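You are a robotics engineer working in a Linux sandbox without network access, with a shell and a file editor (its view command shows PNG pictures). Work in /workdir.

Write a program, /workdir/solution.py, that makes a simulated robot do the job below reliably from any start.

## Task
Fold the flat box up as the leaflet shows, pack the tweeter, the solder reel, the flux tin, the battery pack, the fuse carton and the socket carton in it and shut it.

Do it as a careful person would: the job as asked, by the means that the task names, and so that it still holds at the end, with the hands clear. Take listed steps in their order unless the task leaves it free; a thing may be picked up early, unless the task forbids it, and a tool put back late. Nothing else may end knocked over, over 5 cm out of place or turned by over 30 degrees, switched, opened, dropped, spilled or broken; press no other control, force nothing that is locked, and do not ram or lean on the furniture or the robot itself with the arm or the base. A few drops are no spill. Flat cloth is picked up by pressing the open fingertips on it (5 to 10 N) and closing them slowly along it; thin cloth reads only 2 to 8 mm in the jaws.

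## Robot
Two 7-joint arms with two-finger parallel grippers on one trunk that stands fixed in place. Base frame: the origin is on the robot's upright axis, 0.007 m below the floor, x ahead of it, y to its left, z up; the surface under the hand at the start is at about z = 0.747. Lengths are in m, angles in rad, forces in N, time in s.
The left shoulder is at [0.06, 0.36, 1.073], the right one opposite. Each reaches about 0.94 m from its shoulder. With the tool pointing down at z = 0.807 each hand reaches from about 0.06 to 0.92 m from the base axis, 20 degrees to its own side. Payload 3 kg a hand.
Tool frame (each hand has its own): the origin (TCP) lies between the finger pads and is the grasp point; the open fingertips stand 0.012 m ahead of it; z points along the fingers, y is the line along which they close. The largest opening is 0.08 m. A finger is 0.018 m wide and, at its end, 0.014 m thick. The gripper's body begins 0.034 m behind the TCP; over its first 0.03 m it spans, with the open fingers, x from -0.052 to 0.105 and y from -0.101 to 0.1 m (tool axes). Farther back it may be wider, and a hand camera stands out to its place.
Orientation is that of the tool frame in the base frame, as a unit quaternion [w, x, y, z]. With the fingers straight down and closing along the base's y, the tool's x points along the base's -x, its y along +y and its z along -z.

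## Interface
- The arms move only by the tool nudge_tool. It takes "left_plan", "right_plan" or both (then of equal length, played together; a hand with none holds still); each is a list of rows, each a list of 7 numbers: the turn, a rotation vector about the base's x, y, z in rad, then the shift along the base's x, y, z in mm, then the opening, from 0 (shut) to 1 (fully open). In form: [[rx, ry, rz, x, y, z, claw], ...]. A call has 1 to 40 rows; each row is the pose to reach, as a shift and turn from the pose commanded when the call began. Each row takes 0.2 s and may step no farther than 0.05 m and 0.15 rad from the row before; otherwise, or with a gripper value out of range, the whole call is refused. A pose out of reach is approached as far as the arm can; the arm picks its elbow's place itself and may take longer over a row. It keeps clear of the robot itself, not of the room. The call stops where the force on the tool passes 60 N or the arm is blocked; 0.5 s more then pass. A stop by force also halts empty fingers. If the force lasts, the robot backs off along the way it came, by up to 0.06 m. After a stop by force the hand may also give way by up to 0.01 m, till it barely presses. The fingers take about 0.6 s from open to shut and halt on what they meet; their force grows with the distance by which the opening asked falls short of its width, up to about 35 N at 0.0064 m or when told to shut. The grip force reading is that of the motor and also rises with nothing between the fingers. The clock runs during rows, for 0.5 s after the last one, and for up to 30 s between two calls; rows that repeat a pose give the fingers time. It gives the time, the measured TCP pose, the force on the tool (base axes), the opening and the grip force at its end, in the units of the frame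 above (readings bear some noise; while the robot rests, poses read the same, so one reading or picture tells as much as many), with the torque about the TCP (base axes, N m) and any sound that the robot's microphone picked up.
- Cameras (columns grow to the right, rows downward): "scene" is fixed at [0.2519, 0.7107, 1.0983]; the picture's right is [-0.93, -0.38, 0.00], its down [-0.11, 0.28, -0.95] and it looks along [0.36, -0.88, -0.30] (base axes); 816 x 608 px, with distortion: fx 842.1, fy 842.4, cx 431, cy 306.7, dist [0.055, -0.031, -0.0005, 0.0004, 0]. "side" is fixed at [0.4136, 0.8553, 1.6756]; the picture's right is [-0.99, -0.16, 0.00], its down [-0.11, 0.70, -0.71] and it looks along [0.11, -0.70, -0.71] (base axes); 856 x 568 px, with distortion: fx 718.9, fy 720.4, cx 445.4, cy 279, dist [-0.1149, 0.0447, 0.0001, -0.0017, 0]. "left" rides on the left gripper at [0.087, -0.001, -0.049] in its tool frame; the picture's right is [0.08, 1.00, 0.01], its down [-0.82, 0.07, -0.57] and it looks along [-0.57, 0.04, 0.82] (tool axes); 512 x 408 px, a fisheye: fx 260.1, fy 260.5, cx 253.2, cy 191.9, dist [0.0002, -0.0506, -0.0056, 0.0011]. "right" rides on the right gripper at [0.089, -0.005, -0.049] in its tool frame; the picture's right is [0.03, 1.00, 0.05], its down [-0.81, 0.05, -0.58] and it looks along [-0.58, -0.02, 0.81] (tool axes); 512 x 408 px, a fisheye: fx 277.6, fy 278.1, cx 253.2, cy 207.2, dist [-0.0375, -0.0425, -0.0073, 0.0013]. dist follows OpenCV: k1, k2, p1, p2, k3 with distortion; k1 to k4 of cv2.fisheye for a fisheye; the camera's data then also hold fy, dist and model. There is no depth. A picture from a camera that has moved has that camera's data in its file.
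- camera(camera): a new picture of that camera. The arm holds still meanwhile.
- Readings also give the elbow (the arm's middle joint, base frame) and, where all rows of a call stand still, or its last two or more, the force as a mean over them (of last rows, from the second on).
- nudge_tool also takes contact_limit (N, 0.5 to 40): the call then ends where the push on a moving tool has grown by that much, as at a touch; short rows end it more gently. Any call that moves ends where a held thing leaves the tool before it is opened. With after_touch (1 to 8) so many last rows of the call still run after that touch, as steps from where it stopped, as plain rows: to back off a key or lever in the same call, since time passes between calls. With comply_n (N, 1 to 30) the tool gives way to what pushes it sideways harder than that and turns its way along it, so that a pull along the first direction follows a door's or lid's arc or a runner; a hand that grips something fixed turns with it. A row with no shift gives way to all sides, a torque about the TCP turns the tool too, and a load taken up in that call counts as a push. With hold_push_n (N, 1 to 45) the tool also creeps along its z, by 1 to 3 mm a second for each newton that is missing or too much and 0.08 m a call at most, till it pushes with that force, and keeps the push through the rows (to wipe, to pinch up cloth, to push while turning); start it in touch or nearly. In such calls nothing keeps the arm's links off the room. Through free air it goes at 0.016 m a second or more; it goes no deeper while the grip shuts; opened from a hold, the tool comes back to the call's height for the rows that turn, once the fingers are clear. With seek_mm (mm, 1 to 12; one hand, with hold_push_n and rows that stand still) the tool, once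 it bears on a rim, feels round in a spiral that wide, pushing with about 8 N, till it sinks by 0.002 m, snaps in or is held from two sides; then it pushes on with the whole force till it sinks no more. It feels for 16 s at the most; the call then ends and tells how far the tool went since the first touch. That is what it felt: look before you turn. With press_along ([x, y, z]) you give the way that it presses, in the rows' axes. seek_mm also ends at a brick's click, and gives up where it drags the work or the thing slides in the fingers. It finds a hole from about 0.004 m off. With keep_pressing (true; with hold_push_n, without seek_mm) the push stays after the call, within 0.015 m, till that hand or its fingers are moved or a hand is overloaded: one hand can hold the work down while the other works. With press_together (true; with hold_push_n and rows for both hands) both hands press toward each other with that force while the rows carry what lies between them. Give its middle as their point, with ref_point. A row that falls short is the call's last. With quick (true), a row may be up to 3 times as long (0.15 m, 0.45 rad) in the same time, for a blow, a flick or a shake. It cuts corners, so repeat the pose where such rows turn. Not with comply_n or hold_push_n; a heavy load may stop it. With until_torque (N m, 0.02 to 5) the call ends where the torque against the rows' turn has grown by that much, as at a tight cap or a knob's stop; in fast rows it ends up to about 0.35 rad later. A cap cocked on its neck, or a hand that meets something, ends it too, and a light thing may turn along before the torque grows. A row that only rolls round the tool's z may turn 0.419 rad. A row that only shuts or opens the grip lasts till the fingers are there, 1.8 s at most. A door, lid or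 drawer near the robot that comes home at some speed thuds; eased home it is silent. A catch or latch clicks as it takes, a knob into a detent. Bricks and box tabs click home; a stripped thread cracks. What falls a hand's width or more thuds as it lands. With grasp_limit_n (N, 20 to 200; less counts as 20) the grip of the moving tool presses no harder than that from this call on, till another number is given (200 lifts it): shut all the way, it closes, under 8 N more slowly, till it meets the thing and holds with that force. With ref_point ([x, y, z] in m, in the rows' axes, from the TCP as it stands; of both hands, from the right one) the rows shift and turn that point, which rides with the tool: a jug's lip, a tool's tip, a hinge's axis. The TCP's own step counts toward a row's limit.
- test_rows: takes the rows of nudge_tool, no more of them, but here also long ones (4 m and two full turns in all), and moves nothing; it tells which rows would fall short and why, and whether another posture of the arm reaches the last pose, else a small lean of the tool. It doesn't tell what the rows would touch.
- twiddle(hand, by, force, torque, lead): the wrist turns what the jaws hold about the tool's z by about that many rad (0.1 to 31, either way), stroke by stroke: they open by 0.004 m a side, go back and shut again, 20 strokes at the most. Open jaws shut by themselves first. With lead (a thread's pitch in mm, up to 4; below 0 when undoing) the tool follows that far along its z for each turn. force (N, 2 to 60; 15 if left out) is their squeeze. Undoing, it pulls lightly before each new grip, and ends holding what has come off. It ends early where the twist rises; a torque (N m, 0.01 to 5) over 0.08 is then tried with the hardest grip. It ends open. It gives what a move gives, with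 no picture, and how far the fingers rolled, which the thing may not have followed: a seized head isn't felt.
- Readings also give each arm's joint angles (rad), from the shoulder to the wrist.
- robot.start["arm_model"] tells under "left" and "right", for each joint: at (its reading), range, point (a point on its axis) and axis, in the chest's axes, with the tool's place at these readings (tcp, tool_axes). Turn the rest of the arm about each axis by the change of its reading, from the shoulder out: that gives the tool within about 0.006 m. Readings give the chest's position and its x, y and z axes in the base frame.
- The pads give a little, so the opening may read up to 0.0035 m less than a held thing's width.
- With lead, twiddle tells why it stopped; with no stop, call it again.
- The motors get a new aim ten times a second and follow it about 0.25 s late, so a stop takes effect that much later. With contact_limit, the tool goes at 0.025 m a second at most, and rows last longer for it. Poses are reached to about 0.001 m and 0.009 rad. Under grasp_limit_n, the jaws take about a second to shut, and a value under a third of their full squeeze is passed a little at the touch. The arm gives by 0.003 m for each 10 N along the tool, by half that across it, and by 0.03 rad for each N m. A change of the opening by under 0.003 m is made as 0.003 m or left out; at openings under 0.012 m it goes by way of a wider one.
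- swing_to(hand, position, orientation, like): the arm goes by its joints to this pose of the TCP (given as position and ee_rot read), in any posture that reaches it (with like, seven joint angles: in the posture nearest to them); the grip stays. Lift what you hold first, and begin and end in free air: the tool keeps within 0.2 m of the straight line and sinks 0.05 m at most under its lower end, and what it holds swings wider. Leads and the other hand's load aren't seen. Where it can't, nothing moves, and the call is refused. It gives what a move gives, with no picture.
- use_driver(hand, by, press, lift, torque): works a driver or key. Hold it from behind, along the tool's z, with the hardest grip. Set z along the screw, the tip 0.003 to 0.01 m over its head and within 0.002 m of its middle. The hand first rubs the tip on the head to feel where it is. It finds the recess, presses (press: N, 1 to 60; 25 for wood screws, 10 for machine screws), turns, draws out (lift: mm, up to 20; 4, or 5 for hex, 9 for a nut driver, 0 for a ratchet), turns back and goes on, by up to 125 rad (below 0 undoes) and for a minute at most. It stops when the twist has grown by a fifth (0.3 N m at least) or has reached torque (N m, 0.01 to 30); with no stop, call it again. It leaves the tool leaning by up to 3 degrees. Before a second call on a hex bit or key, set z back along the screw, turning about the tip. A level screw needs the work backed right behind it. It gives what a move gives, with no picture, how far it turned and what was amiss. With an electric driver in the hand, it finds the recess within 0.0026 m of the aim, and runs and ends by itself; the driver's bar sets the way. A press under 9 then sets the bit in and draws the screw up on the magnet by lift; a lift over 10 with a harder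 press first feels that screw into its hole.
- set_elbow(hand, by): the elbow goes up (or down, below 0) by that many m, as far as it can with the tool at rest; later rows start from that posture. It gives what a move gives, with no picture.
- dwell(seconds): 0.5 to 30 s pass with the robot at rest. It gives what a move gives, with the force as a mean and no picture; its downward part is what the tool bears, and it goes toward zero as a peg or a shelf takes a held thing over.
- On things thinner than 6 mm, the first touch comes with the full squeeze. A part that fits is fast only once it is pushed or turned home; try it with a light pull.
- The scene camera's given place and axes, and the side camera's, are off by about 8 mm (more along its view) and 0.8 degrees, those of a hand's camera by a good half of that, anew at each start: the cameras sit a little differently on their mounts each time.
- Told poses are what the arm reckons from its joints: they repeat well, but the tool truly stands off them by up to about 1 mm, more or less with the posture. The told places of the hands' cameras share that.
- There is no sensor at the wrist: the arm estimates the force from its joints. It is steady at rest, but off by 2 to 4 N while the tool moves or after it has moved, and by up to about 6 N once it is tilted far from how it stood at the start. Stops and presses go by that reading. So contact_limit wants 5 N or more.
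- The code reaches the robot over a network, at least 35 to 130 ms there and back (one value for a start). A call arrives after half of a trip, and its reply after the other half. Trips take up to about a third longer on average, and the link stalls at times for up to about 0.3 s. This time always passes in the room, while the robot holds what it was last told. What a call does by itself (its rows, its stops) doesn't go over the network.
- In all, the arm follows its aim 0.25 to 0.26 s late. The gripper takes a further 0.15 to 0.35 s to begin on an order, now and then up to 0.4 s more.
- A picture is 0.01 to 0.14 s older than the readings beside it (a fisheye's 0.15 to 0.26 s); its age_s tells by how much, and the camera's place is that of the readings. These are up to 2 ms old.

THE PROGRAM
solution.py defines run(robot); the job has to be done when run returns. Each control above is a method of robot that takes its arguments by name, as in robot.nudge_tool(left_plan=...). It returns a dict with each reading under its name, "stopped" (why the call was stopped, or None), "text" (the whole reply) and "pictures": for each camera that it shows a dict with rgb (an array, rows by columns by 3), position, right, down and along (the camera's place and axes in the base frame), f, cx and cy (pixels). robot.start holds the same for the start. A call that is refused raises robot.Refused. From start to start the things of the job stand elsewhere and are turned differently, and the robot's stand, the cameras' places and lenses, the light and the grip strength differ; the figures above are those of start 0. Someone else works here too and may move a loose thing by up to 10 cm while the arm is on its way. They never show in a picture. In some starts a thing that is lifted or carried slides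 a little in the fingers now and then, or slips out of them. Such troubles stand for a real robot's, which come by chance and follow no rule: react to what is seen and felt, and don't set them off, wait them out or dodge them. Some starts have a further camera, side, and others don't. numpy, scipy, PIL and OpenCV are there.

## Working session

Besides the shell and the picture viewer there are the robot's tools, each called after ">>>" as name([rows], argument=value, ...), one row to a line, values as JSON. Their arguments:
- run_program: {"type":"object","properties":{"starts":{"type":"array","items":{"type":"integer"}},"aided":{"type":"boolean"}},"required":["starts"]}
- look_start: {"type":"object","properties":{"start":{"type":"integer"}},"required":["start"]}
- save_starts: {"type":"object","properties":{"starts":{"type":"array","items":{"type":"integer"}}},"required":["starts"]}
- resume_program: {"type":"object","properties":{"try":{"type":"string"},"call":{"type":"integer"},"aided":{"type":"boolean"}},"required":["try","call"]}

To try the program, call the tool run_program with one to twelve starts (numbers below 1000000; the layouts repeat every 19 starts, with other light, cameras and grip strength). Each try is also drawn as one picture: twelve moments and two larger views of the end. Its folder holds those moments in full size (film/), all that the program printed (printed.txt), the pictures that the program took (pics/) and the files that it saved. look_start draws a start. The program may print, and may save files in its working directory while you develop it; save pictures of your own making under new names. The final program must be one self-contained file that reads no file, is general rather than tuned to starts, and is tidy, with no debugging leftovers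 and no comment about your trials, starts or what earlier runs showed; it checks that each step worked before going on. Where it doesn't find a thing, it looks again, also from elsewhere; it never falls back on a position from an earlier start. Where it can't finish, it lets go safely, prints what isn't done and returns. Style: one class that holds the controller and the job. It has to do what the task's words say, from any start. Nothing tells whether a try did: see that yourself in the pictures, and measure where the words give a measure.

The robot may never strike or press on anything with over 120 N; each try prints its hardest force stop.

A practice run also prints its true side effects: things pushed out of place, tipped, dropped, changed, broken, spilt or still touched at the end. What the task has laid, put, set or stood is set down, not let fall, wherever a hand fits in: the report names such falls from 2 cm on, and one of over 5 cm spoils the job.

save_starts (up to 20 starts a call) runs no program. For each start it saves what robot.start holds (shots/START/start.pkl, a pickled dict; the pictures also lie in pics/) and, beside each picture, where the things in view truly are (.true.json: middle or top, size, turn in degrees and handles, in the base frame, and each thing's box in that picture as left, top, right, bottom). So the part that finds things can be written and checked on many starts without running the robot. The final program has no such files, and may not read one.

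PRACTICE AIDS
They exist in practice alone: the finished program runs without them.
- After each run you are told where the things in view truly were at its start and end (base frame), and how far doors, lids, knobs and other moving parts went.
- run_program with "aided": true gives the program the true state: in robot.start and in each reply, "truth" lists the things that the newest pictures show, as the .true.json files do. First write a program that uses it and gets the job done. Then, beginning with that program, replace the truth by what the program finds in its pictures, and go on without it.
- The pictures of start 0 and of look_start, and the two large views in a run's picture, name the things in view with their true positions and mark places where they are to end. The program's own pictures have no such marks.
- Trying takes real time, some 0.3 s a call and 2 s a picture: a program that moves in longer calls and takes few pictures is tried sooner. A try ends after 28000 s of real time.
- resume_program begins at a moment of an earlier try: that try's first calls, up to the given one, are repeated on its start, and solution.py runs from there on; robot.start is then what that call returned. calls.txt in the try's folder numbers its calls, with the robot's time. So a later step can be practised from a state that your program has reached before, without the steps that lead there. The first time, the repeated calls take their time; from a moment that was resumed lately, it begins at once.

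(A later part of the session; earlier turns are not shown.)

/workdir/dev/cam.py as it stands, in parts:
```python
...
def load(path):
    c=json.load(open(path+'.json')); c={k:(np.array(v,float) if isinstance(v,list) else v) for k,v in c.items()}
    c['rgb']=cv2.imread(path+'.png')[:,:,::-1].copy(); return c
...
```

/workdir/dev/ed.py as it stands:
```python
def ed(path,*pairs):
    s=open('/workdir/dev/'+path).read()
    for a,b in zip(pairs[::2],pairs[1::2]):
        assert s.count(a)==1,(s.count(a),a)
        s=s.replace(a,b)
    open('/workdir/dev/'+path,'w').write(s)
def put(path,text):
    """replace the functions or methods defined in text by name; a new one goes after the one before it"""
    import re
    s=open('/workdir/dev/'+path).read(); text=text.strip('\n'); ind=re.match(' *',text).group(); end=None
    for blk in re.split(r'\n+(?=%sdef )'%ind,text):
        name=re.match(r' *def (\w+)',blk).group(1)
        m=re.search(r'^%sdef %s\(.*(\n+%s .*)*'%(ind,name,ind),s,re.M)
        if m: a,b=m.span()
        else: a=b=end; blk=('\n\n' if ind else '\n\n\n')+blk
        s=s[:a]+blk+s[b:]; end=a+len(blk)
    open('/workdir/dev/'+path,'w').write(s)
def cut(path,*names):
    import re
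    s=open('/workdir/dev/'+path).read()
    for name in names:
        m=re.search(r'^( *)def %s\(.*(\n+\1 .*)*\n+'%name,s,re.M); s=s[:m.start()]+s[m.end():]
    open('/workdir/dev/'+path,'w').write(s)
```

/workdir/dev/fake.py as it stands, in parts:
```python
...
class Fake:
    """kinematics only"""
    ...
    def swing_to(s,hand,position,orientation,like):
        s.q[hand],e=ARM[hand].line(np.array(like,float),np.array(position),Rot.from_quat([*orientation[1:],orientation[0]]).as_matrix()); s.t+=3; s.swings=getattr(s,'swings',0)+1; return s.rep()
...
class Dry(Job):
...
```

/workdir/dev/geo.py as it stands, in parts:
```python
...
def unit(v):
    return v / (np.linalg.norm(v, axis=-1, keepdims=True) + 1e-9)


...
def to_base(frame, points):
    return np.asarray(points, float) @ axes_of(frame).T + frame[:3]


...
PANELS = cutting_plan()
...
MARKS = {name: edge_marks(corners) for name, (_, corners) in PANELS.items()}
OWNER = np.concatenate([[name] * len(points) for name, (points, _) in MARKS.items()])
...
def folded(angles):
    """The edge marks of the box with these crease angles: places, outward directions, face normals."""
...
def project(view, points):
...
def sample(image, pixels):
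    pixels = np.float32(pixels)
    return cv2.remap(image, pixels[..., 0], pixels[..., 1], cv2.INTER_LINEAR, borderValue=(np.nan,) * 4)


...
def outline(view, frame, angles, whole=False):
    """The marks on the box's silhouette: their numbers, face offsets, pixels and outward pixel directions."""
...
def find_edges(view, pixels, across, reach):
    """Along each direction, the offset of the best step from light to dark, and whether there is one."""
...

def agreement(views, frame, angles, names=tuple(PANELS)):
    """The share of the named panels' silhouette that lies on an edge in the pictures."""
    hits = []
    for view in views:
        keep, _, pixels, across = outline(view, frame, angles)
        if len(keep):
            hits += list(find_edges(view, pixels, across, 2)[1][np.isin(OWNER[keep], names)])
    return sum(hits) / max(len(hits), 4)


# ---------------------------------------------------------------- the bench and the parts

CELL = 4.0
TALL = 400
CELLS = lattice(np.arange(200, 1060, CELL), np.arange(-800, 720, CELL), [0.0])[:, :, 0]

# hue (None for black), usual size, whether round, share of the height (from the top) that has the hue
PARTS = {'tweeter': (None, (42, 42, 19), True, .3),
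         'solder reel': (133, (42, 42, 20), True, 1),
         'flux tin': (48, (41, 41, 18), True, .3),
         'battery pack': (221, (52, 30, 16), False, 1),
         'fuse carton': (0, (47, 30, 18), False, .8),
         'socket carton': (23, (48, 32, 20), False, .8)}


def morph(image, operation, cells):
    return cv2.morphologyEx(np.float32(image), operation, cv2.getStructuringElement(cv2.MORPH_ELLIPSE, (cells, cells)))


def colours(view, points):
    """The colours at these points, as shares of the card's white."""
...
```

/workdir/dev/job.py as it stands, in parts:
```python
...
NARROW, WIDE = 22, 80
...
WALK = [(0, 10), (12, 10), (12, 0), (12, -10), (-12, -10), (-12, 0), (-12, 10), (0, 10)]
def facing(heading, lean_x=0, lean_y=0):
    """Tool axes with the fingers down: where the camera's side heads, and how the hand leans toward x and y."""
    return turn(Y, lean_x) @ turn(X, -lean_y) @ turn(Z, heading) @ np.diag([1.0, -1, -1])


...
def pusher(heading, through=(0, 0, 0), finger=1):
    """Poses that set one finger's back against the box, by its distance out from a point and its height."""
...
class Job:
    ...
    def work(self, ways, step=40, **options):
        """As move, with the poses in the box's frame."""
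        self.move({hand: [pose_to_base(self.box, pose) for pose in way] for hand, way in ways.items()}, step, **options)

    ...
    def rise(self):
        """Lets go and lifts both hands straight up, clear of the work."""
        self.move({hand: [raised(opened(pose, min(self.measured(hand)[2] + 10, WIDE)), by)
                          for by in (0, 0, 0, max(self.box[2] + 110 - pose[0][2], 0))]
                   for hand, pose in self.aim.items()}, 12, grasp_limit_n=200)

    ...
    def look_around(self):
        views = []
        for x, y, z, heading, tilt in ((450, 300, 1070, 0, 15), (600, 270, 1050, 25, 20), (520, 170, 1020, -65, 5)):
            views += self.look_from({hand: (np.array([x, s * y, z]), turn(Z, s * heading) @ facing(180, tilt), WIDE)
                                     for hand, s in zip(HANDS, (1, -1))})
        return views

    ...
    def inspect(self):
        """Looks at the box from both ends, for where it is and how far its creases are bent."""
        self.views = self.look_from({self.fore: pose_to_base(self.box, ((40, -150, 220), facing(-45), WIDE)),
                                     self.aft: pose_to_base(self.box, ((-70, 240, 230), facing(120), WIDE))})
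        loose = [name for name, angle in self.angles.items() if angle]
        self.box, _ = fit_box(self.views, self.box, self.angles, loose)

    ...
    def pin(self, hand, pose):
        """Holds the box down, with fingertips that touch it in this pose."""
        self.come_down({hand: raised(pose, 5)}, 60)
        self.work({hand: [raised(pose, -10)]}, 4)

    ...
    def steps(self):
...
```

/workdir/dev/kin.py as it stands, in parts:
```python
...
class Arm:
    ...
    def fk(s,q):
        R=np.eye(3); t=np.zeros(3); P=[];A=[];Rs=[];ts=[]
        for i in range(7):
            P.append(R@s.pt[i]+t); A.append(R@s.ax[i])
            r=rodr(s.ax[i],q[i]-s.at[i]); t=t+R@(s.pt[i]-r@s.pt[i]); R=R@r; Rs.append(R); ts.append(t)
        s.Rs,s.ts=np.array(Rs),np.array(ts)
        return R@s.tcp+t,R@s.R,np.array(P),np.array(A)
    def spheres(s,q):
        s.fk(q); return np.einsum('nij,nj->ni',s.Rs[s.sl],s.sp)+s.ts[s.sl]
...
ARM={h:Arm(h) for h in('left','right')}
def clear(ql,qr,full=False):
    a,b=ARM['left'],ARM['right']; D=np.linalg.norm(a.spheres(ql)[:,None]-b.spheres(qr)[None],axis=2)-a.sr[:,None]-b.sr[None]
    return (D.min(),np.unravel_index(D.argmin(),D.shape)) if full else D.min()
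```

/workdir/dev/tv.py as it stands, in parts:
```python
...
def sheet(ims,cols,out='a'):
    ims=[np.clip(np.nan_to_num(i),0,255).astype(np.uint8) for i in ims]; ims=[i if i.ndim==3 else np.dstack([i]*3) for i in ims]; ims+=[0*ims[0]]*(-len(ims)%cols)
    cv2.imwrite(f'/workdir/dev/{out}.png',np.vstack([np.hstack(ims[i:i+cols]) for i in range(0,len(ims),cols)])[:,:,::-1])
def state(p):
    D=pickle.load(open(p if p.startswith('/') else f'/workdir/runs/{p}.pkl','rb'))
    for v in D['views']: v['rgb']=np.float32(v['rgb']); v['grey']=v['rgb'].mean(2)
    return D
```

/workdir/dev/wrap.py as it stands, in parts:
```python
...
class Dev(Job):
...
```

```bash
cd /workdir/dev; head -8 ../runs/053_start18/printed.txt | cut -c1-200; grep -n '!' ../runs/053_start18/printed.txt | cut -c1-250; python fake.py "[(506,81,185)]"; cat kin.py
```

```text
20 25s survey b[0. 2. 2.] y-0 
[ 465.5 -616.   737.3  185. ] [493.5  70.  737.3 185. ]
42 54s room b[1. 2. 2.] y-0 
54 82s slide b[1. 1. 2.] y-0 
75 125s side+ b[1. 3. 2.] y0 s+=50/55
96 170s side- b[2. 2. 2.] y-0 s-=51/55
108 193s sides b[0. 2. 2.] y-0 be-=-6/0 fe+=-8/0 s-=83/88 s+=84/88 fe-=-6/0 be+=-8/0
124 222s fe+ b[1. 2. 2.] y-0 fe+=78/82
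10:  ! 157 fold_front ['stopped in row 1 (left hand): the held thing left the tool; the commanded pose is now the ']
17:  ! 275 raise_edge ['the right forearm leant on something, up to 35 N', 'stopped in row 29 (right hand): the arm was blocked (hand on something outside); the comma']
(506, 81, 185) t 430 swings 5
side+ hand=[36]@raise_edge:466 jm=[10]@fold_side:478
side- hand=[36]@raise_edge:466 jm=[11]@fold_side:478
sides
fe+ jm=[10]@lower:184
fe-
front
be+
be-
back
wing+ hand=[27]@raise_edge:466 link=[21]@raise_edge:466
wing- hand=[27]@raise_edge:466
flap link=[37]@fold_flap:589
import numpy as np, pickle
from scipy.spatial.transform import Rotation as Rot
ST=pickle.load(open('/workdir/shots/0/start.pkl','rb'))
def rodr(a,t):
    K=np.array([[0,-a[2],a[1]],[a[2],0,-a[0]],[-a[1],a[0],0]]); return np.eye(3)+np.sin(t)*K+(1-np.cos(t))*K@K
class Arm:
    def __init__(s,h):
        m=ST['arm_model'][h]; c=np.array([0,0,1.073]); s.h=h
        s.at=np.array(m['at']); s.rng=np.array(m['range']); s.pt=np.array(m['point'])+c; s.ax=np.array(m['axis']); s.ax/=np.linalg.norm(s.ax,axis=1)[:,None]
        s.tcp=np.array(m['tcp'])+c; s.R=Rot.from_matrix(np.array(m['tool_axes']).T).as_matrix()
        W=s.pt[4]; z5=s.ax[4]*np.sign(s.ax[4]@(W-s.pt[3])); y5=-s.ax[5]*np.sign(s.ax[5][1]); tz=s.R[:,2]
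        x6=s.pt[6]-W; x6-=tz*(x6@tz); x6/=np.linalg.norm(x6)
        S=[(3,s.pt[3]+y5*.05,.06),(3,s.pt[3]-y5*.05,.06),(4,W-z5*.3,.06),
           (4,W+y5*.055,.055),(4,W+y5*.078,.055),(4,W-z5*.22,.06),(4,W+y5*.05-z5*.18,.05),(4,W+y5*.08-z5*.13,.033),(4,W+y5*.09-z5*.08,.033),
           (5,W-y5*.0,.055),(5,W+x6*.088-tz*.04,.052),(5,W+x6*.088+tz*.01,.052)]
        T=lambda x,y,z:s.tcp+s.R@np.array([x,y,z])
        S+=[(6,T(0,0,-.135),.047),(6,T(0,.06,-.122),.03)]
        S+=[(6,T(0,y,z),r) for y in(-.075,-.04,0,.04,.075) for z,r in((-.085,.031),(-.058,.026))]
        S+=[(6,T(.094,0,-.059),.02),(6,T(.06,0,-.08),.012),(6,T(0,0,-.02),.018),(6,T(0,0,0),.013)]
        s.sl=np.array([a for a,b,c in S]); s.sp=np.array([b for a,b,c in S]); s.sr=np.array([c for a,b,c in S])
    def fk(s,q):
        R=np.eye(3); t=np.zeros(3); P=[];A=[];Rs=[];ts=[]
        for i in range(7):
            P.append(R@s.pt[i]+t); A.append(R@s.ax[i])
            r=rodr(s.ax[i],q[i]-s.at[i]); t=t+R@(s.pt[i]-r@s.pt[i]); R=R@r; Rs.append(R); ts.append(t)
        s.Rs,s.ts=np.array(Rs),np.array(ts)
        return R@s.tcp+t,R@s.R,np.array(P),np.array(A)
    def spheres(s,q):
        s.fk(q); return np.einsum('nij,nj->ni',s.Rs[s.sl],s.sp)+s.ts[s.sl]
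    def step(s,q,p,R,it=6,pull=0.):
        q=q.copy()
        for _ in range(it):
            p0,R0,P,A=s.fk(q); e=np.r_[p-p0,.3*Rot.from_matrix(R@R0.T).as_rotvec()]
            if np.linalg.norm(e)<2e-4: break
            J=np.vstack([np.cross(A,p0-P).T,.3*A.T]); 
            dq=J.T@np.linalg.solve(J@J.T+1e-4*np.eye(6),e)
            lim=(q+dq<s.rng[:,0])|(q+dq>s.rng[:,1])
            if lim.any(): J[:,lim]=0; dq=J.T@np.linalg.solve(J@J.T+1e-4*np.eye(6),e)
            q=np.clip(q+dq*min(1,.3/np.abs(dq).max()),s.rng[:,0],s.rng[:,1])
        return q,np.linalg.norm(e)
    def line(s,q,p,R):
        p0,R0,_,_=s.fk(q); rv=Rot.from_matrix(R@R0.T).as_rotvec(); n=int(max(np.linalg.norm(p-p0)/.05,np.linalg.norm(rv)/.2))+1
        for k in range(1,n+1): q,e=s.step(q,p0+(p-p0)*k/n,Rot.from_rotvec(rv*k/n).as_matrix()@R0,3 if k<n else 12)
        return q,e
    def margin(s,q): return min((q-s.rng[:,0]).min(),(s.rng[:,1]-q).min())
ARM={h:Arm(h) for h in('left','right')}
def clear(ql,qr,full=False):
    a,b=ARM['left'],ARM['right']; D=np.linalg.norm(a.spheres(ql)[:,None]-b.spheres(qr)[None],axis=2)-a.sr[:,None]-b.sr[None]
    return (D.min(),np.unravel_index(D.argmin(),D.shape)) if full else D.min()
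```

```bash
cd /workdir; cat > solution.py <<'E'
import sys; sys.path.insert(0,'/workdir/dev')
from wrap import *
def run(robot):
    j=Dev(robot,'053_start18/265',274); j.shown={}
    print(j.reply['text'])
    push=pusher(0,-35*X)
    for sway,twist in WALK*2:
        j.work({j.aft:[push(313,2,NARROW,sway=sway,twist=twist)]})
E
ls runs/053_start18/film; tail -2 runs/053_start18/calls.txt
```

```text
00_0s.png
01_25s.png
02_46s.png
03_77s.png
04_107s.png
05_138s.png
06_170s.png
07_214s.png
08_272s.png
09_338s.png
10_424s.png
11_524s.png
274 517.7 s nudge_tool
275 524.0 s nudge_tool
```

```bash
cd /workdir/dev; cat > /tmp/t.py <<'E'
import sys; sys.path.insert(0,'/workdir/dev')
from fake import *
from kin import clear
r=Fake(); j=Dry(r); j.box=np.array([506,81,737,185.]); j.look_around(); j.inspect()
for n,f in j.steps()[2:-1]: f(); j.inspect()
push, hold = pusher(0, -35 * X), (np.array([-35, 150, CARD + 2]), facing(-90, 0, -12), WIDE)
j.work({j.aft: [push(327, 120, NARROW)]}); j.pin(j.fore,hold)
for sway,twist in WALK*2:
    j.work({j.aft:[push(313,2,NARROW,sway=sway,twist=twist)]})
    b=ARM['right']; S=b.spheres(r.q['right'])
    print(sway,twist,r.q['right'].round(2).tolist(),b.fk(r.q['right'])[2][3]*1000,((S[:,1]-b.sr).min()*1000).round(),clear(r.q['left'],r.q['right'],1)[0].round(3))
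E
python /tmp/t.py
```

```text
0 10 [0.3, 0.55, -0.07, 2.29, 0.12, 0.31, 0.21] [ 287.  -296.7 1299.1] -405.0 0.071
12 10 [0.24, 0.59, -0.04, 2.13, 0.14, 0.62, 0.17] [ 298.7 -305.2 1289.1] -414.0 0.076
12 0 [0.23, 0.6, -0.03, 2.11, 0.07, 0.64, 0.06] [ 300.6 -304.9 1286.8] -414.0 0.072
12 -10 [0.23, 0.61, -0.02, 2.1, 0.0, 0.65, -0.05] [ 302.3 -304.4 1284.8] -413.0 0.069
-12 -10 [0.19, 0.57, 0.02, 2.38, 0.03, -0.01, -0.09] [ 294.4 -313.9 1295.7] -423.0 0.076
-12 0 [0.3, 0.56, -0.06, 2.39, 0.12, -0.02, 0.05] [ 288.8 -294.4 1296.6] -403.0 0.072
-12 10 [0.42, 0.56, -0.14, 2.4, 0.2, -0.01, 0.19] [ 282.2 -274.6 1296.6] -390.0 0.069
0 10 [0.35, 0.55, -0.11, 2.28, 0.19, 0.31, 0.16] [ 285.  -288.3 1298.6] -397.0 0.072
0 10 [0.35, 0.55, -0.11, 2.28, 0.19, 0.31, 0.16] [ 285.  -288.3 1298.6] -397.0 0.072
12 10 [0.3, 0.59, -0.09, 2.13, 0.19, 0.63, 0.14] [ 296.6 -295.6 1288.7] -404.0 0.076
12 0 [0.29, 0.6, -0.08, 2.11, 0.12, 0.64, 0.02] [ 298.6 -295.3 1286.5] -404.0 0.072
12 -10 [0.29, 0.61, -0.08, 2.1, 0.06, 0.65, -0.09] [ 300.1 -294.8 1284.5] -404.0 0.069
-12 -10 [0.21, 0.57, 0.02, 2.38, 0.13, -0.01, -0.17] [ 293.5 -309.1 1295.7] -418.0 0.076
-12 0 [0.32, 0.56, -0.06, 2.39, 0.21, -0.02, -0.03] [ 287.8 -289.8 1296.3] -398.0 0.072
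-12 10 [0.44, 0.57, -0.15, 2.39, 0.29, -0.01, 0.12] [ 280.9 -269.9 1296. ] -384.0 0.069
0 10 [0.41, 0.56, -0.16, 2.28, 0.27, 0.32, 0.1] [ 282.6 -278.6 1297.7] -387.0 0.071
```

>>> resume_program(try="053_start18", call=274, aided=true)

```text
start 18: the program ran to its end; ended at 534 s after 16 calls; force stops 0; side effects: spares lid is still touched; spares flap is still touched; spares left dust is still touched; picture: runs/055_start18/film.png
truly, at the start (base frame, m): flat box middle [0.567, 0.058, 0.739], turned 137.0 degrees; tweeter middle [0.49, 0.313, 0.748], turned 67.0 degrees; flat box inside top [0.566, 0.057, 0.74], turned 137.0 degrees; solder reel middle [0.658, -0.327, 0.747], turned -33.0 degrees; flux tin middle [0.739, -0.335, 0.746], turned -22.0 degrees; battery pack middle [0.755, 0.306, 0.745], turned -126.0 degrees; fuse carton middle [0.659, 0.33, 0.746], turned 45.0 degrees; socket carton middle [0.495, -0.378, 0.748], turned 42.0 degrees; flat box left lid wing middle [0.507, -0.167, 0.739], turned to 0.0 degrees (shut 90.0, open 0.0); flat box left back ear middle [0.583, -0.099, 0.739], turned to 0.0 degrees (shut 90.0, open 0.0); flat box right front ear middle [0.552, 0.217, 0.739], turned to -0.0 degrees (shut 90.0, open 0.0); blue jack plug middle [0.565, 0.419, 0.744], turned 172.0 degrees; flat box inner wall middle [0.673, 0.172, 0.739], turned to -0.0 degrees (shut 90.0, open 0.0); flat box lid middle [0.429, -0.091, 0.739], turned to -0.0 degrees (shut 90.0, open 0.0); flat box wall top middle [0.656, 0.153, 0.739], turned to -0.0 degrees (shut 90.0, open 0.0); flat box left side middle [0.654, -0.023, 0.739], turned to 0.0 degrees (shut 90.0, open 0.0)
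truly, at the end (base frame, m): flat box middle [0.505, 0.081, 0.743], turned -177.0 degrees; tweeter middle [0.497, 0.348, 0.748], turned 76.0 degrees; flat box inside top [0.505, 0.079, 0.744], turned -177.0 degrees; solder reel middle [0.658, -0.327, 0.747], turned -33.0 degrees; flux tin middle [0.739, -0.335, 0.746], turned -22.0 degrees; battery pack middle [0.755, 0.306, 0.745], turned -126.0 degrees; fuse carton middle [0.659, 0.33, 0.746], turned 45.0 degrees; socket carton middle [0.495, -0.378, 0.748], turned 42.0 degrees; flat box lid flap middle [0.521, -0.216, 0.75], turned to 7.2 degrees (shut 90.0, open 0.0); flat box back wall middle [0.511, -0.023, 0.739], turned to 2.8 degrees (shut 90.0, open 0.0); flat box lid middle [0.516, -0.122, 0.743], turned to 3.3 degrees (shut 90.0, open 0.0); flat box left back ear middle [0.583, 0.007, 0.764], turned to 93.1 degrees (shut 90.0, open 0.0); flat box left lid wing middle [0.616, -0.119, 0.758], turned to 60.8 degrees (shut 90.0, open 0.0); flat box right back ear middle [0.436, -0.002, 0.764], turned to 91.8 degrees (shut 90.0, open 0.0); flat box right lid wing middle [0.415, -0.129, 0.758], turned to 59.1 degrees (shut 90.0, open 0.0); flat box left side middle [0.604, 0.085, 0.765], turned to 83.5 degrees (shut 90.0, open 0.0)
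truly, parts that move: flat box left lid wing turns from 90 (shut) to 0 (open) degrees: 0 at the start, -1.6 to 114.4 on the way, 60.8 at the end; flat box left back ear turns from 90 (shut) to 0 (open) degrees: 0 at the start, -6.5 to 160.8 on the way, 93.1 at the end; flat box right front ear turns from 90 (shut) to 0 (open) degrees: -0 at the start, -0 to 91.6 on the way, 80.3 at the end; flat box inner wall turns from 90 (shut) to 0 (open) degrees: -0 at the start, -0 to 122.3 on the way, 70.4 at the end; flat box lid turns from 90 (shut) to 0 (open) degrees: -0 at the start, -0.1 to 16 on the way, 3.3 at the end; flat box wall top turns from 90 (shut) to 0 (open) degrees: -0 at the start, -0 to 60.6 on the way, 33.2 at the end; flat box left side turns from 90 (shut) to 0 (open) degrees: 0 at the start, 0 to 91 on the way, 83.5 at the end; flat box front wall turns from 90 (shut) to 0 (open) degrees: 90.7 at the start, 39.3 to 90.7 on the way, 43.7 at the end
clock: 517.7
left_position: [0.5477, -0.0659, 0.7536]
left_ee_rot: [0.076, 0.686, 0.72, -0.072]
left_contact_force: [-7.9, 2.2, 17.1]
left_torque: [0.26, -0.06, -0.04]
left_finger_gap: 0.08
left_gripper_force: 0.1
left_joint angles: [0.49, 0.777, 0.213, 1.888, 0.038, 0.356, -0.925]
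left_elbow: [0.2979, 0.2131, 1.2421]
right_position: [0.5573, -0.2607, 0.7506]
right_ee_rot: [-0.001, -0.023, 1.0, -0.005]
right_contact_force: [1.0, -12.6, -1.5]
right_torque: [-0.02, -0.1, -0.02]
right_finger_gap: 0.0208
right_gripper_force: 0.1
right_joint angles: [-0.829, 0.906, 0.922, 2.21, -1.25, 0.733, 0.96]
right_elbow: [0.297, -0.5219, 1.229]
right joints allow a turn about the tool's z of: [2.618, -4.538]
chest position: [-0.0007, -0.0002, 1.0731]
chest axes: [[1.0, 0.0001, 0.0004], [-0.0001, 1.0, 0.0002], [-0.0004, -0.0002, 1.0]]
```

```bash
cd /workdir; cat runs/055_start18/joints.txt | cut -c1-200; cut -c1-120 runs/055_start18/log.txt | tail -4
```

```text
(275, 'run', [[0.489, 0.775, 0.213, 1.888, 0.038, 0.358, -0.927], [-0.815, 0.883, 0.906, 2.225, -1.239, 0.703, 1.136]], [[0.2981, 0.2138, 1.242], [0.2971, -0.5169, 1.2341]])
(276, 'run', [[0.49, 0.775, 0.211, 1.888, 0.037, 0.358, -0.927], [-0.815, 0.967, 0.955, 2.115, -0.993, 0.901, 0.934]], [[0.2981, 0.2138, 1.242], [0.3059, -0.5229, 1.2131]])
(277, 'run', [[0.489, 0.775, 0.211, 1.888, 0.037, 0.358, -0.927], [-0.806, 0.988, 0.97, 2.089, -1.03, 0.958, 0.791]], [[0.2981, 0.2138, 1.242], [0.3101, -0.5221, 1.208]])
(278, 'run', [[0.489, 0.775, 0.211, 1.888, 0.037, 0.358, -0.927], [-0.785, 0.995, 0.972, 2.065, -1.047, 0.995, 0.634]], [[0.2981, 0.2138, 1.242], [0.3131, -0.517, 1.2061]])
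(279, 'run', [[0.489, 0.775, 0.209, 1.89, 0.038, 0.358, -0.925], [-0.846, 0.887, 0.878, 2.26, -1.593, 0.546, 1.054]], [[0.2981, 0.2138, 1.242], [0.292, -0.5259, 1.232]])
(280, 'run', [[0.489, 0.775, 0.209, 1.89, 0.037, 0.358, -0.927], [-0.826, 0.864, 0.871, 2.272, -1.62, 0.562, 1.271]], [[0.2981, 0.2138, 1.242], [0.293, -0.519, 1.2381]])
(281, 'run', [[0.489, 0.775, 0.211, 1.888, 0.037, 0.36, -0.929], [-0.81, 0.845, 0.869, 2.285, -1.62, 0.59, 1.473]], [[0.2981, 0.2138, 1.242], [0.293, -0.513, 1.2432]])
(282, 'run', [[0.489, 0.775, 0.211, 1.89, 0.037, 0.36, -0.929], [-0.846, 0.92, 0.939, 2.224, -1.276, 0.733, 1.154]], [[0.2981, 0.2141, 1.243], [0.2959, -0.526, 1.2258]])
(283, 'run', [[0.489, 0.775, 0.211, 1.89, 0.037, 0.36, -0.929], [-0.846, 0.918, 0.939, 2.224, -1.278, 0.731, 1.157]], [[0.2981, 0.2141, 1.242], [0.2959, -0.526, 1.2258]])
(284, 'run', [[0.489, 0.775, 0.209, 1.888, 0.037, 0.36, -0.927], [-0.841, 0.997, 0.983, 2.115, -1.031, 0.927, 0.948]], [[0.2981, 0.2141, 1.242], [0.3049, -0.53, 1.2061]])
(285, 'run', [[0.489, 0.775, 0.211, 1.89, 0.037, 0.36, -0.927], [-0.824, 1.016, 0.995, 2.087, -1.059, 0.981, 0.805]], [[0.2981, 0.2141, 1.242], [0.3089, -0.5271, 1.2021]])
(286, 'run', [[0.489, 0.775, 0.209, 1.888, 0.037, 0.36, -0.927], [-0.803, 1.019, 0.995, 2.066, -1.077, 1.018, 0.654]], [[0.2981, 0.2141, 1.242], [0.313, -0.5222, 1.2001]])
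(287, 'run', [[0.489, 0.773, 0.209, 1.89, 0.037, 0.36, -0.929], [-0.869, 0.911, 0.902, 2.26, -1.613, 0.567, 1.058]], [[0.2979, 0.214, 1.243], [0.2911, -0.5331, 1.2258]])
(288, 'run', [[0.489, 0.773, 0.211, 1.89, 0.035, 0.36, -0.929], [-0.862, 0.902, 0.909, 2.272, -1.639, 0.602, 1.264]], [[0.2979, 0.214, 1.243], [0.2909, -0.5298, 1.2291]])
(289, 'run', [[0.487, 0.773, 0.211, 1.89, 0.035, 0.361, -0.929], [-0.848, 0.883, 0.908, 2.283, -1.642, 0.625, 1.457]], [[0.2979, 0.214, 1.243], [0.292, -0.524, 1.234]])
(290, 'run', [[0.487, 0.773, 0.211, 1.888, 0.035, 0.361, -0.929], [-0.874, 0.953, 0.97, 2.222, -1.309, 0.766, 1.166]], [[0.2979, 0.214, 1.243], [0.2949, -0.535, 1.2179]])
287 531s run:8 l[-37 147 5] f[ 5 -11 20] g80 r[-41 337 3] f[-8 11 -2] g20 b[ 1 -1 6] y0 t3
288 532s run:8 l[-37 147 5] f[ 5 -10 20] g80 r[-37 337 2] f[-6 12 -2] g20 b[ 1 -1 6] y0 t3
289 533s run:8 l[-37 147 5] f[ 5 -10 20] g80 r[-33 338 2] f[-6 13 -1] g20 b[ 1 -1 6] y0 t3
290 534s run:8 l[-37 147 5] f[ 4 -11 20] g80 r[-30 337 2] f[ 2 13 -2] g20 b[ 1 -1 6] y0 t3
```

```bash
cd /workdir; python - <<'E'
import pickle
for n in (20,42,54,75,96,108,124,140,172,188,204,227,246,265):
    r=pickle.load(open(f'runs/053_start18/{n}.pkl','rb'))['reply']
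    print(n,r['left_joint angles'],r['right_joint angles'],r['right_elbow'])
print(r['text'][:300])
E
grep -n swing runs/053_start18/calls.txt | tr '\n' ' '
```

```text
20 [0.234, 0.518, 0.126, 1.927, -0.094, 0.703, -0.339] [0.353, 0.183, 0.147, 2.478, -0.047, 0.48, 1.286] [0.185, -0.3012, 1.3691]
42 [0.147, 0.279, 0.134, 1.974, -0.047, 0.895, -1.223] [0.7, -0.185, -0.243, 2.532, -0.061, 0.792, -0.845] [0.088, -0.3618, 1.3979]
54 [0.396, -0.271, -0.037, 2.66, -0.012, 0.747, -0.33] [-0.955, 1.044, 1.588, 2.051, -1.086, 1.347, -1.14] [0.2848, -0.5349, 1.2331]
75 [0.384, -0.271, -0.023, 2.658, -0.01, 0.756, -0.326] [-0.958, 1.04, 1.588, 2.054, -1.084, 1.34, -1.134] [0.2841, -0.5349, 1.2341]
96 [0.415, -0.255, -0.066, 2.642, -0.023, 0.757, -0.335] [-0.939, 1.03, 1.574, 2.035, -1.077, 1.34, -1.14] [0.286, -0.53, 1.236]
108 [0.422, -0.258, -0.068, 2.646, -0.026, 0.756, -0.339] [-0.958, 1.033, 1.585, 2.056, -1.082, 1.34, -1.121] [0.283, -0.5339, 1.2359]
124 [0.44, -0.258, -0.087, 2.646, -0.033, 0.75, -0.332] [-0.958, 1.045, 1.59, 2.053, -1.089, 1.351, -1.124] [0.284, -0.535, 1.233]
140 [0.387, -0.257, -0.037, 2.644, -0.012, 0.754, -0.349] [-0.951, 1.047, 1.588, 2.047, -1.087, 1.351, -1.127] [0.286, -0.5339, 1.232]
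172 [0.457, -0.255, -0.108, 2.641, -0.038, 0.757, -0.325] [-0.949, 1.025, 1.578, 2.049, -1.075, 1.332, -1.127] [0.2842, -0.531, 1.2381]
188 [0.463, -0.264, -0.12, 2.648, -0.047, 0.761, -0.328] [-0.941, 1.023, 1.574, 2.044, -1.07, 1.335, -1.129] [0.285, -0.5291, 1.2381]
204 [0.421, -0.248, -0.08, 2.635, -0.035, 0.754, -0.356] [-0.948, 1.007, 1.571, 2.047, -1.058, 1.321, -1.121] [0.2831, -0.5289, 1.2418]
227 [0.428, -0.255, -0.089, 2.642, -0.035, 0.754, -0.349] [-0.939, 1.025, 1.574, 2.04, -1.07, 1.335, -1.119] [0.2859, -0.5292, 1.2369]
246 [0.307, -0.26, 0.03, 2.646, 0.009, 0.759, -0.374] [-0.922, 1.002, 1.559, 2.03, -1.054, 1.321, -1.141] [0.2869, -0.523, 1.2423]
265 [0.284, -0.246, 0.044, 2.632, 0.016, 0.759, -0.407] [-0.92, 0.997, 1.555, 2.028, -1.049, 1.314, -1.127] [0.2872, -0.5219, 1.2431]
clock: 500.2
left_position: [0.4519, 0.2275, 0.9692]
left_ee_rot: [-0.002, 0.353, 0.936, 0.0]
left_contact_force: [-2.3, -0.7, 0.3]
left_torque: [0.12, -0.27, 0.02]
left_finger_gap: 0.0797
left_gripper_force: 0.0
left_joint angles: [0.284, -0.246, 0.044, 2.632, 0.016, 0.759, -0.407]
left_elbow: [0.0
24:24 30.9 s swing_to 38:38 49.5 s swing_to 42:42 54.0 s swing_to 53:53 79.7 s swing_to 54:54 81.8 s swing_to 56:56 87.1 s swing_to 57:57 88.6 s swing_to 74:74 123.6 s swing_to 75:75 125.4 s swing_to 77:77 130.5 s swing_to 78:78 132.1 s swing_to 95:95 168.1 s swing_to 96:96 170.0 s swing_to 107:107 191.9 s swing_to 108:108 192.7 s swing_to 123:123 221.0 s swing_to 124:124 221.8 s swing_to 139:139 251.1 s swing_to 140:140 251.9 s swing_to 171:171 310.3 s swing_to 172:172 311.1 s swing_to 187:187 338.9 s swing_to 188:188 339.7 s swing_to 203:203 367.2 s swing_to 204:204 367.9 s swing_to 226:226 424.7 s swing_to 227:227 425.5 s swing_to 229:229 429.4 s swing_to 246:246 462.1 s swing_to 248:248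 466.5 s swing_to 265:265 500.2 s swing_to 
```

```bash
cd /workdir; cat > solution.py <<'E'
import sys; sys.path.insert(0,'/workdir/dev')
from wrap import *
def run(robot):
    j=Dev(robot,'053_start18/265',274); j.shown={}
    j.rise()
    for by in (.3,.05,-.02,.3):
        for h in HANDS:
            try:
                r=j.robot.set_elbow(hand=h,by=by); print(h,by,r['clock'],r[h+'_elbow'],r[h+'_joint angles'],r[h+'_position'])
            except Exception as e: print(h,by,e)
E
```

```text
(no output)
```

>>> resume_program(try="053_start18", call=274, aided=true)

```text
start 18: the program ran to its end; ended at 531 s after 9 calls; force stops 0; side effects: none; picture: runs/056_start18/film.png
truly, at the start (base frame, m): flat box middle [0.567, 0.058, 0.739], turned 137.0 degrees; tweeter middle [0.49, 0.313, 0.748], turned 67.0 degrees; flat box inside top [0.566, 0.057, 0.74], turned 137.0 degrees; solder reel middle [0.658, -0.327, 0.747], turned -33.0 degrees; flux tin middle [0.739, -0.335, 0.746], turned -22.0 degrees; battery pack middle [0.755, 0.306, 0.745], turned -126.0 degrees; fuse carton middle [0.659, 0.33, 0.746], turned 45.0 degrees; socket carton middle [0.495, -0.378, 0.748], turned 42.0 degrees; flat box left lid wing middle [0.507, -0.167, 0.739], turned to 0.0 degrees (shut 90.0, open 0.0); flat box left back ear middle [0.583, -0.099, 0.739], turned to 0.0 degrees (shut 90.0, open 0.0); flat box right front ear middle [0.552, 0.217, 0.739], turned to -0.0 degrees (shut 90.0, open 0.0); blue jack plug middle [0.565, 0.419, 0.744], turned 172.0 degrees; flat box inner wall middle [0.673, 0.172, 0.739], turned to -0.0 degrees (shut 90.0, open 0.0); flat box lid middle [0.429, -0.091, 0.739], turned to -0.0 degrees (shut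 90.0, open 0.0); flat box wall top middle [0.656, 0.153, 0.739], turned to -0.0 degrees (shut 90.0, open 0.0); flat box left side middle [0.654, -0.023, 0.739], turned to 0.0 degrees (shut 90.0, open 0.0)
truly, at the end (base frame, m): flat box middle [0.504, 0.088, 0.739], turned -177.0 degrees; tweeter middle [0.497, 0.348, 0.748], turned 76.0 degrees; flat box inside top [0.504, 0.087, 0.74], turned -177.0 degrees; solder reel middle [0.658, -0.327, 0.747], turned -33.0 degrees; flux tin middle [0.739, -0.335, 0.746], turned -22.0 degrees; battery pack middle [0.755, 0.306, 0.745], turned -126.0 degrees; fuse carton middle [0.659, 0.33, 0.746], turned 45.0 degrees; socket carton middle [0.495, -0.378, 0.748], turned 42.0 degrees; flat box lid flap middle [0.519, -0.207, 0.767], turned to 1.3 degrees (shut 90.0, open 0.0); flat box lid middle [0.514, -0.114, 0.752], turned to 6.0 degrees (shut 90.0, open 0.0); flat box left lid wing middle [0.615, -0.109, 0.768], turned to 60.7 degrees (shut 90.0, open 0.0); flat box left back ear middle [0.582, 0.015, 0.764], turned to 93.0 degrees (shut 90.0, open 0.0); flat box back wall middle [0.509, -0.016, 0.74], turned to 2.7 degrees (shut 90.0, open 0.0); flat box right back ear middle [0.434, 0.007, 0.764], turned to 91.7 degrees (shut 90.0, open 0.0); flat box right lid wing middle [0.414, -0.119, 0.767], turned to 59.1 degrees (shut 90.0, open 0.0); flat box left side middle [0.603, 0.093, 0.761], turned to 83.5 degrees (shut 90.0, open 0.0)
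truly, parts that move: flat box left lid wing turns from 90 (shut) to 0 (open) degrees: 0 at the start, 0 to 60.9 on the way, 60.7 at the end; flat box left back ear turns from 90 (shut) to 0 (open) degrees: 0 at the start, 0 to 93.1 on the way, 93 at the end; flat box right front ear turns from 90 (shut) to 0 (open) degrees: -0 at the start, -0 to -0 on the way, -0 at the end; flat box inner wall turns from 90 (shut) to 0 (open) degrees: -0 at the start, -0 to -0 on the way, -0 at the end; flat box lid turns from 90 (shut) to 0 (open) degrees: -0 at the start, -0 to 6 on the way, 6 at the end; flat box wall top turns from 90 (shut) to 0 (open) degrees: -0 at the start, -0 to -0 on the way, -0 at the end; flat box left side turns from 90 (shut) to 0 (open) degrees: 0 at the start, 0 to 83.5 on the way, 83.5 at the end; flat box lid flap turns from 90 (shut) to 0 (open) degrees: 1.2 at the start, 1.2 to 1.3 on the way, 1.3 at the end
  ! 276 run ['left hand out of reach, approached as far as the arm can: row 1']
left 0.3 522.2 [0.2608, 0.234, 1.298] [0.482, 0.56, 0.225, 1.953, 0.086, 0.503, -0.93] [0.5471, -0.0655, 0.8492]
  ! 277 run ['right hand out of reach, approached as far as the arm can: row 1']
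right 0.3 523.9 [0.2248, -0.384, 1.354] [-0.435, 0.307, 0.613, 2.367, -0.339, 0.545, 0.4] [0.5567, -0.2552, 0.8597]
  ! 278 run ['left hand out of reach, approached as far as the arm can: row 1']
left 0.05 524.7 [0.2608, 0.234, 1.298] [0.482, 0.562, 0.225, 1.951, 0.084, 0.503, -0.929] [0.5471, -0.0658, 0.8493]
  ! 279 run ['right hand out of reach, approached as far as the arm can: row 1']
right 0.05 525.6 [0.225, -0.3851, 1.3541] [-0.436, 0.307, 0.613, 2.365, -0.34, 0.546, 0.401] [0.5567, -0.2553, 0.8597]
left -0.02 527.0 [0.3021, 0.289, 1.28] [0.093, 0.665, 0.62, 1.939, -0.393, 0.538, -0.613] [0.5475, -0.0652, 0.8491]
right -0.02 528.3 [0.2341, -0.4443, 1.336] [-0.805, 0.456, 0.969, 2.339, -0.656, 0.637, 0.618] [0.5566, -0.2554, 0.86]
  ! 282 run ['left hand out of reach, approached as far as the arm can: row 1']
left 0.3 529.5 [0.271, 0.2471, 1.295] [0.38, 0.576, 0.326, 1.953, -0.024, 0.501, -0.857] [0.5472, -0.0659, 0.8494]
  ! 283 run ['right hand out of reach, approached as far as the arm can: row 1']
right 0.3 530.7 [0.227, -0.395, 1.3521] [-0.522, 0.33, 0.695, 2.361, -0.4, 0.557, 0.442] [0.5568, -0.2551, 0.86]
```

```bash
cd /workdir/dev
python - <<'E'
from tv import *
ims=[]
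for n in (108,204):
    D=state(f'053_start18/{n}')
    for v in D['views']:
        im=cv2.resize(np.nan_to_num(v['rgb']),None,fx=1.25,fy=1.25)
        ims.append(im)
sheet(ims,2)
E
```

```text
(no output)
```

View /workdir/dev/a.png

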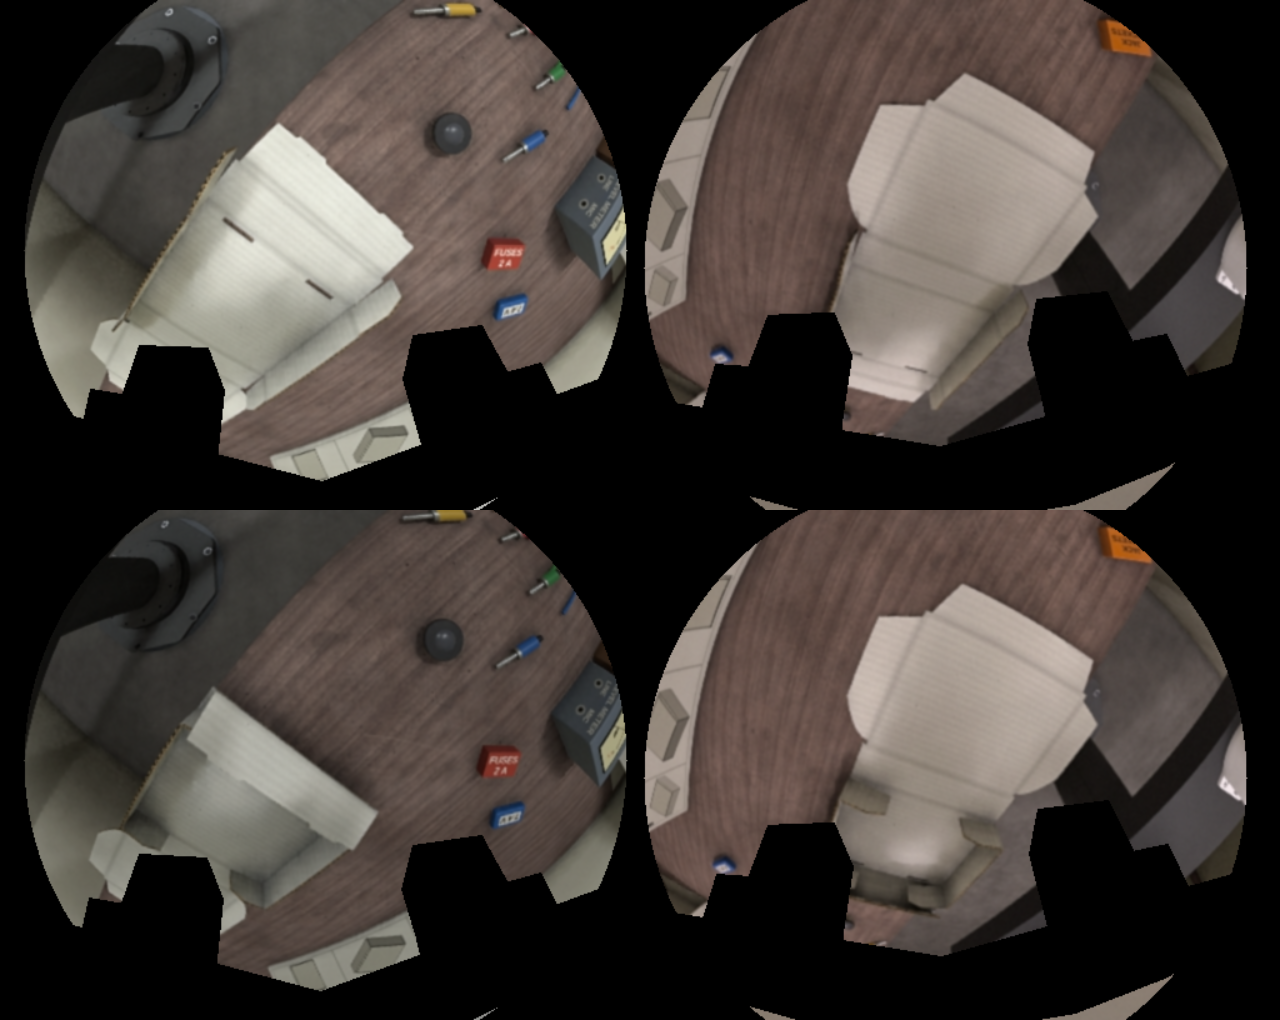

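```bash
cd /workdir/dev; python - <<'E'
from ed import *
put('geo.py','''
def agreement(views, frame, angles, names=tuple(PANELS)):
    """The share of the named panels' silhouette that lies on an edge in the pictures."""
    hits = []
    for view in views:
        keep, _, pixels, across = outline(view, frame, angles)
        if len(keep):
            hits += list(find_edges(view, pixels, across, 2)[1][np.isin(OWNER[keep], names)])
    return sum(hits) / max(len(hits), 4)


def gauge_crease(views, frame, angles, name):
    """The angle at which a panel's free edges show best, be it against the bench or against more card."""
    own = np.flatnonzero(OWNER == name)
    edge = np.cumsum(np.r_[0, abs(np.diff(MARKS[name][1], axis=0)).sum(1) > .01])

    def contrast(angle):
        points, outward, normal = folded({**angles, name: angle})[:, own]
        total = 0
        for view in views:
            pixels, ahead = project(view, to_base(frame, [points, points + np.cross(normal, outward)]))
            across = unit((ahead - pixels)[:, ::-1] * [1, -1])
            sides = np.log(sample(view['grey'], pixels[:, None] + across[:, None] * np.array([[-3], [3]])) + 4)
            step = np.nan_to_num(np.tanh((sides[:, 0] - sides[:, 1]) / .15)) * np.linalg.norm(ahead - pixels, axis=1)
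            total += abs(np.bincount(edge, step)[:-1]).sum()
        return total

    trials = np.arange(-20, 111, 2.0)
    return trials[ndimage.gaussian_filter1d([contrast(angle) for angle in trials], 1).argmax()]
''')
E
cat > /tmp/g.py <<'E'
import sys; sys.path.insert(0,'/workdir/dev')
from tv import *
import os
for run in sys.argv[1:]:
  for n in sorted(int(os.path.basename(f)[:-4]) for f in glob.glob(f'/workdir/runs/{run}/[0-9]*.pkl'))[2:]:
    D=state(f'{run}/{n}'); A=D['tangles']
    print(n,'%.2f'%agreement(D['views'],D['box'],D['angles']),*[f"{k[0]+k[-2:]}:{gauge_crease(D['views'],D['box'],{**D['angles'],**A},k):.0f}/{A.get(k,0):.0f}" for k in PANELS if k[-1] in '+-' or k=='flap'])
E
time python /tmp/g.py 053_start18
```

```text
54 1.00 fap:4/-0 se+:-4/-0 fr+:-2/0 br+:4/0 wg+:12/-0 se-:-4/0 fr-:10/0 br-:4/0 wg-:18/0
75 0.96 fap:10/-0 se+:46/50 fr+:4/0 br+:6/0 wg+:14/-0 se-:-2/1 fr-:-8/0 br-:6/0 wg-:2/0
96 0.94 fap:4/-0 se+:44/49 fr+:4/0 br+:8/0 wg+:12/-0 se-:32/51 fr-:-20/0 br-:0/0 wg-:14/0
108 0.91 fap:4/-0 se+:82/84 fr+:0/-8 br+:0/-8 wg+:10/-0 se-:80/83 fr-:0/-6 br-:-6/-6 wg-:14/0
124 0.83 fap:8/-0 se+:80/82 fr+:76/78 br+:-2/-8 wg+:12/-0 se-:80/83 fr-:0/-6 br-:-4/-6 wg-:18/0
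140 0.80 fap:4/-0 se+:80/82 fr+:76/78 br+:-2/-8 wg+:12/-0 se-:76/81 fr-:96/76 br-:-4/-6 wg-:10/0
172 0.71 fap:4/-0 se+:82/88 fr+:68/82 br+:-6/-8 wg+:14/-0 se-:82/88 fr-:4/82 br-:-8/-6 wg-:8/0
188 0.70 fap:4/0 se+:94/84 fr+:10/81 br+:92/92 wg+:12/-0 se-:88/89 fr-:10/81 br-:-8/-6 wg-:14/0
204 0.69 fap:4/0 se+:80/91 fr+:0/80 br+:88/92 wg+:12/-0 se-:84/84 fr-:110/80 br-:92/93 wg-:16/0
227 0.68 fap:14/0 se+:82/91 fr+:0/80 br+:84/92 wg+:20/-0 se-:82/91 fr-:110/80 br-:86/93 wg-:16/1
246 0.67 fap:4/0 se+:82/84 fr+:-2/80 br+:88/92 wg+:50/60 se-:82/84 fr-:12/80 br-:90/93 wg-:10/1
265 0.66 fap:0/0 se+:80/84 fr+:-8/80 br+:92/92 wg+:48/60 se-:84/84 fr-:22/80 br-:90/93 wg-:60/61
real	0m4.125s
user	0m4.227s
sys	0m0.063s
```

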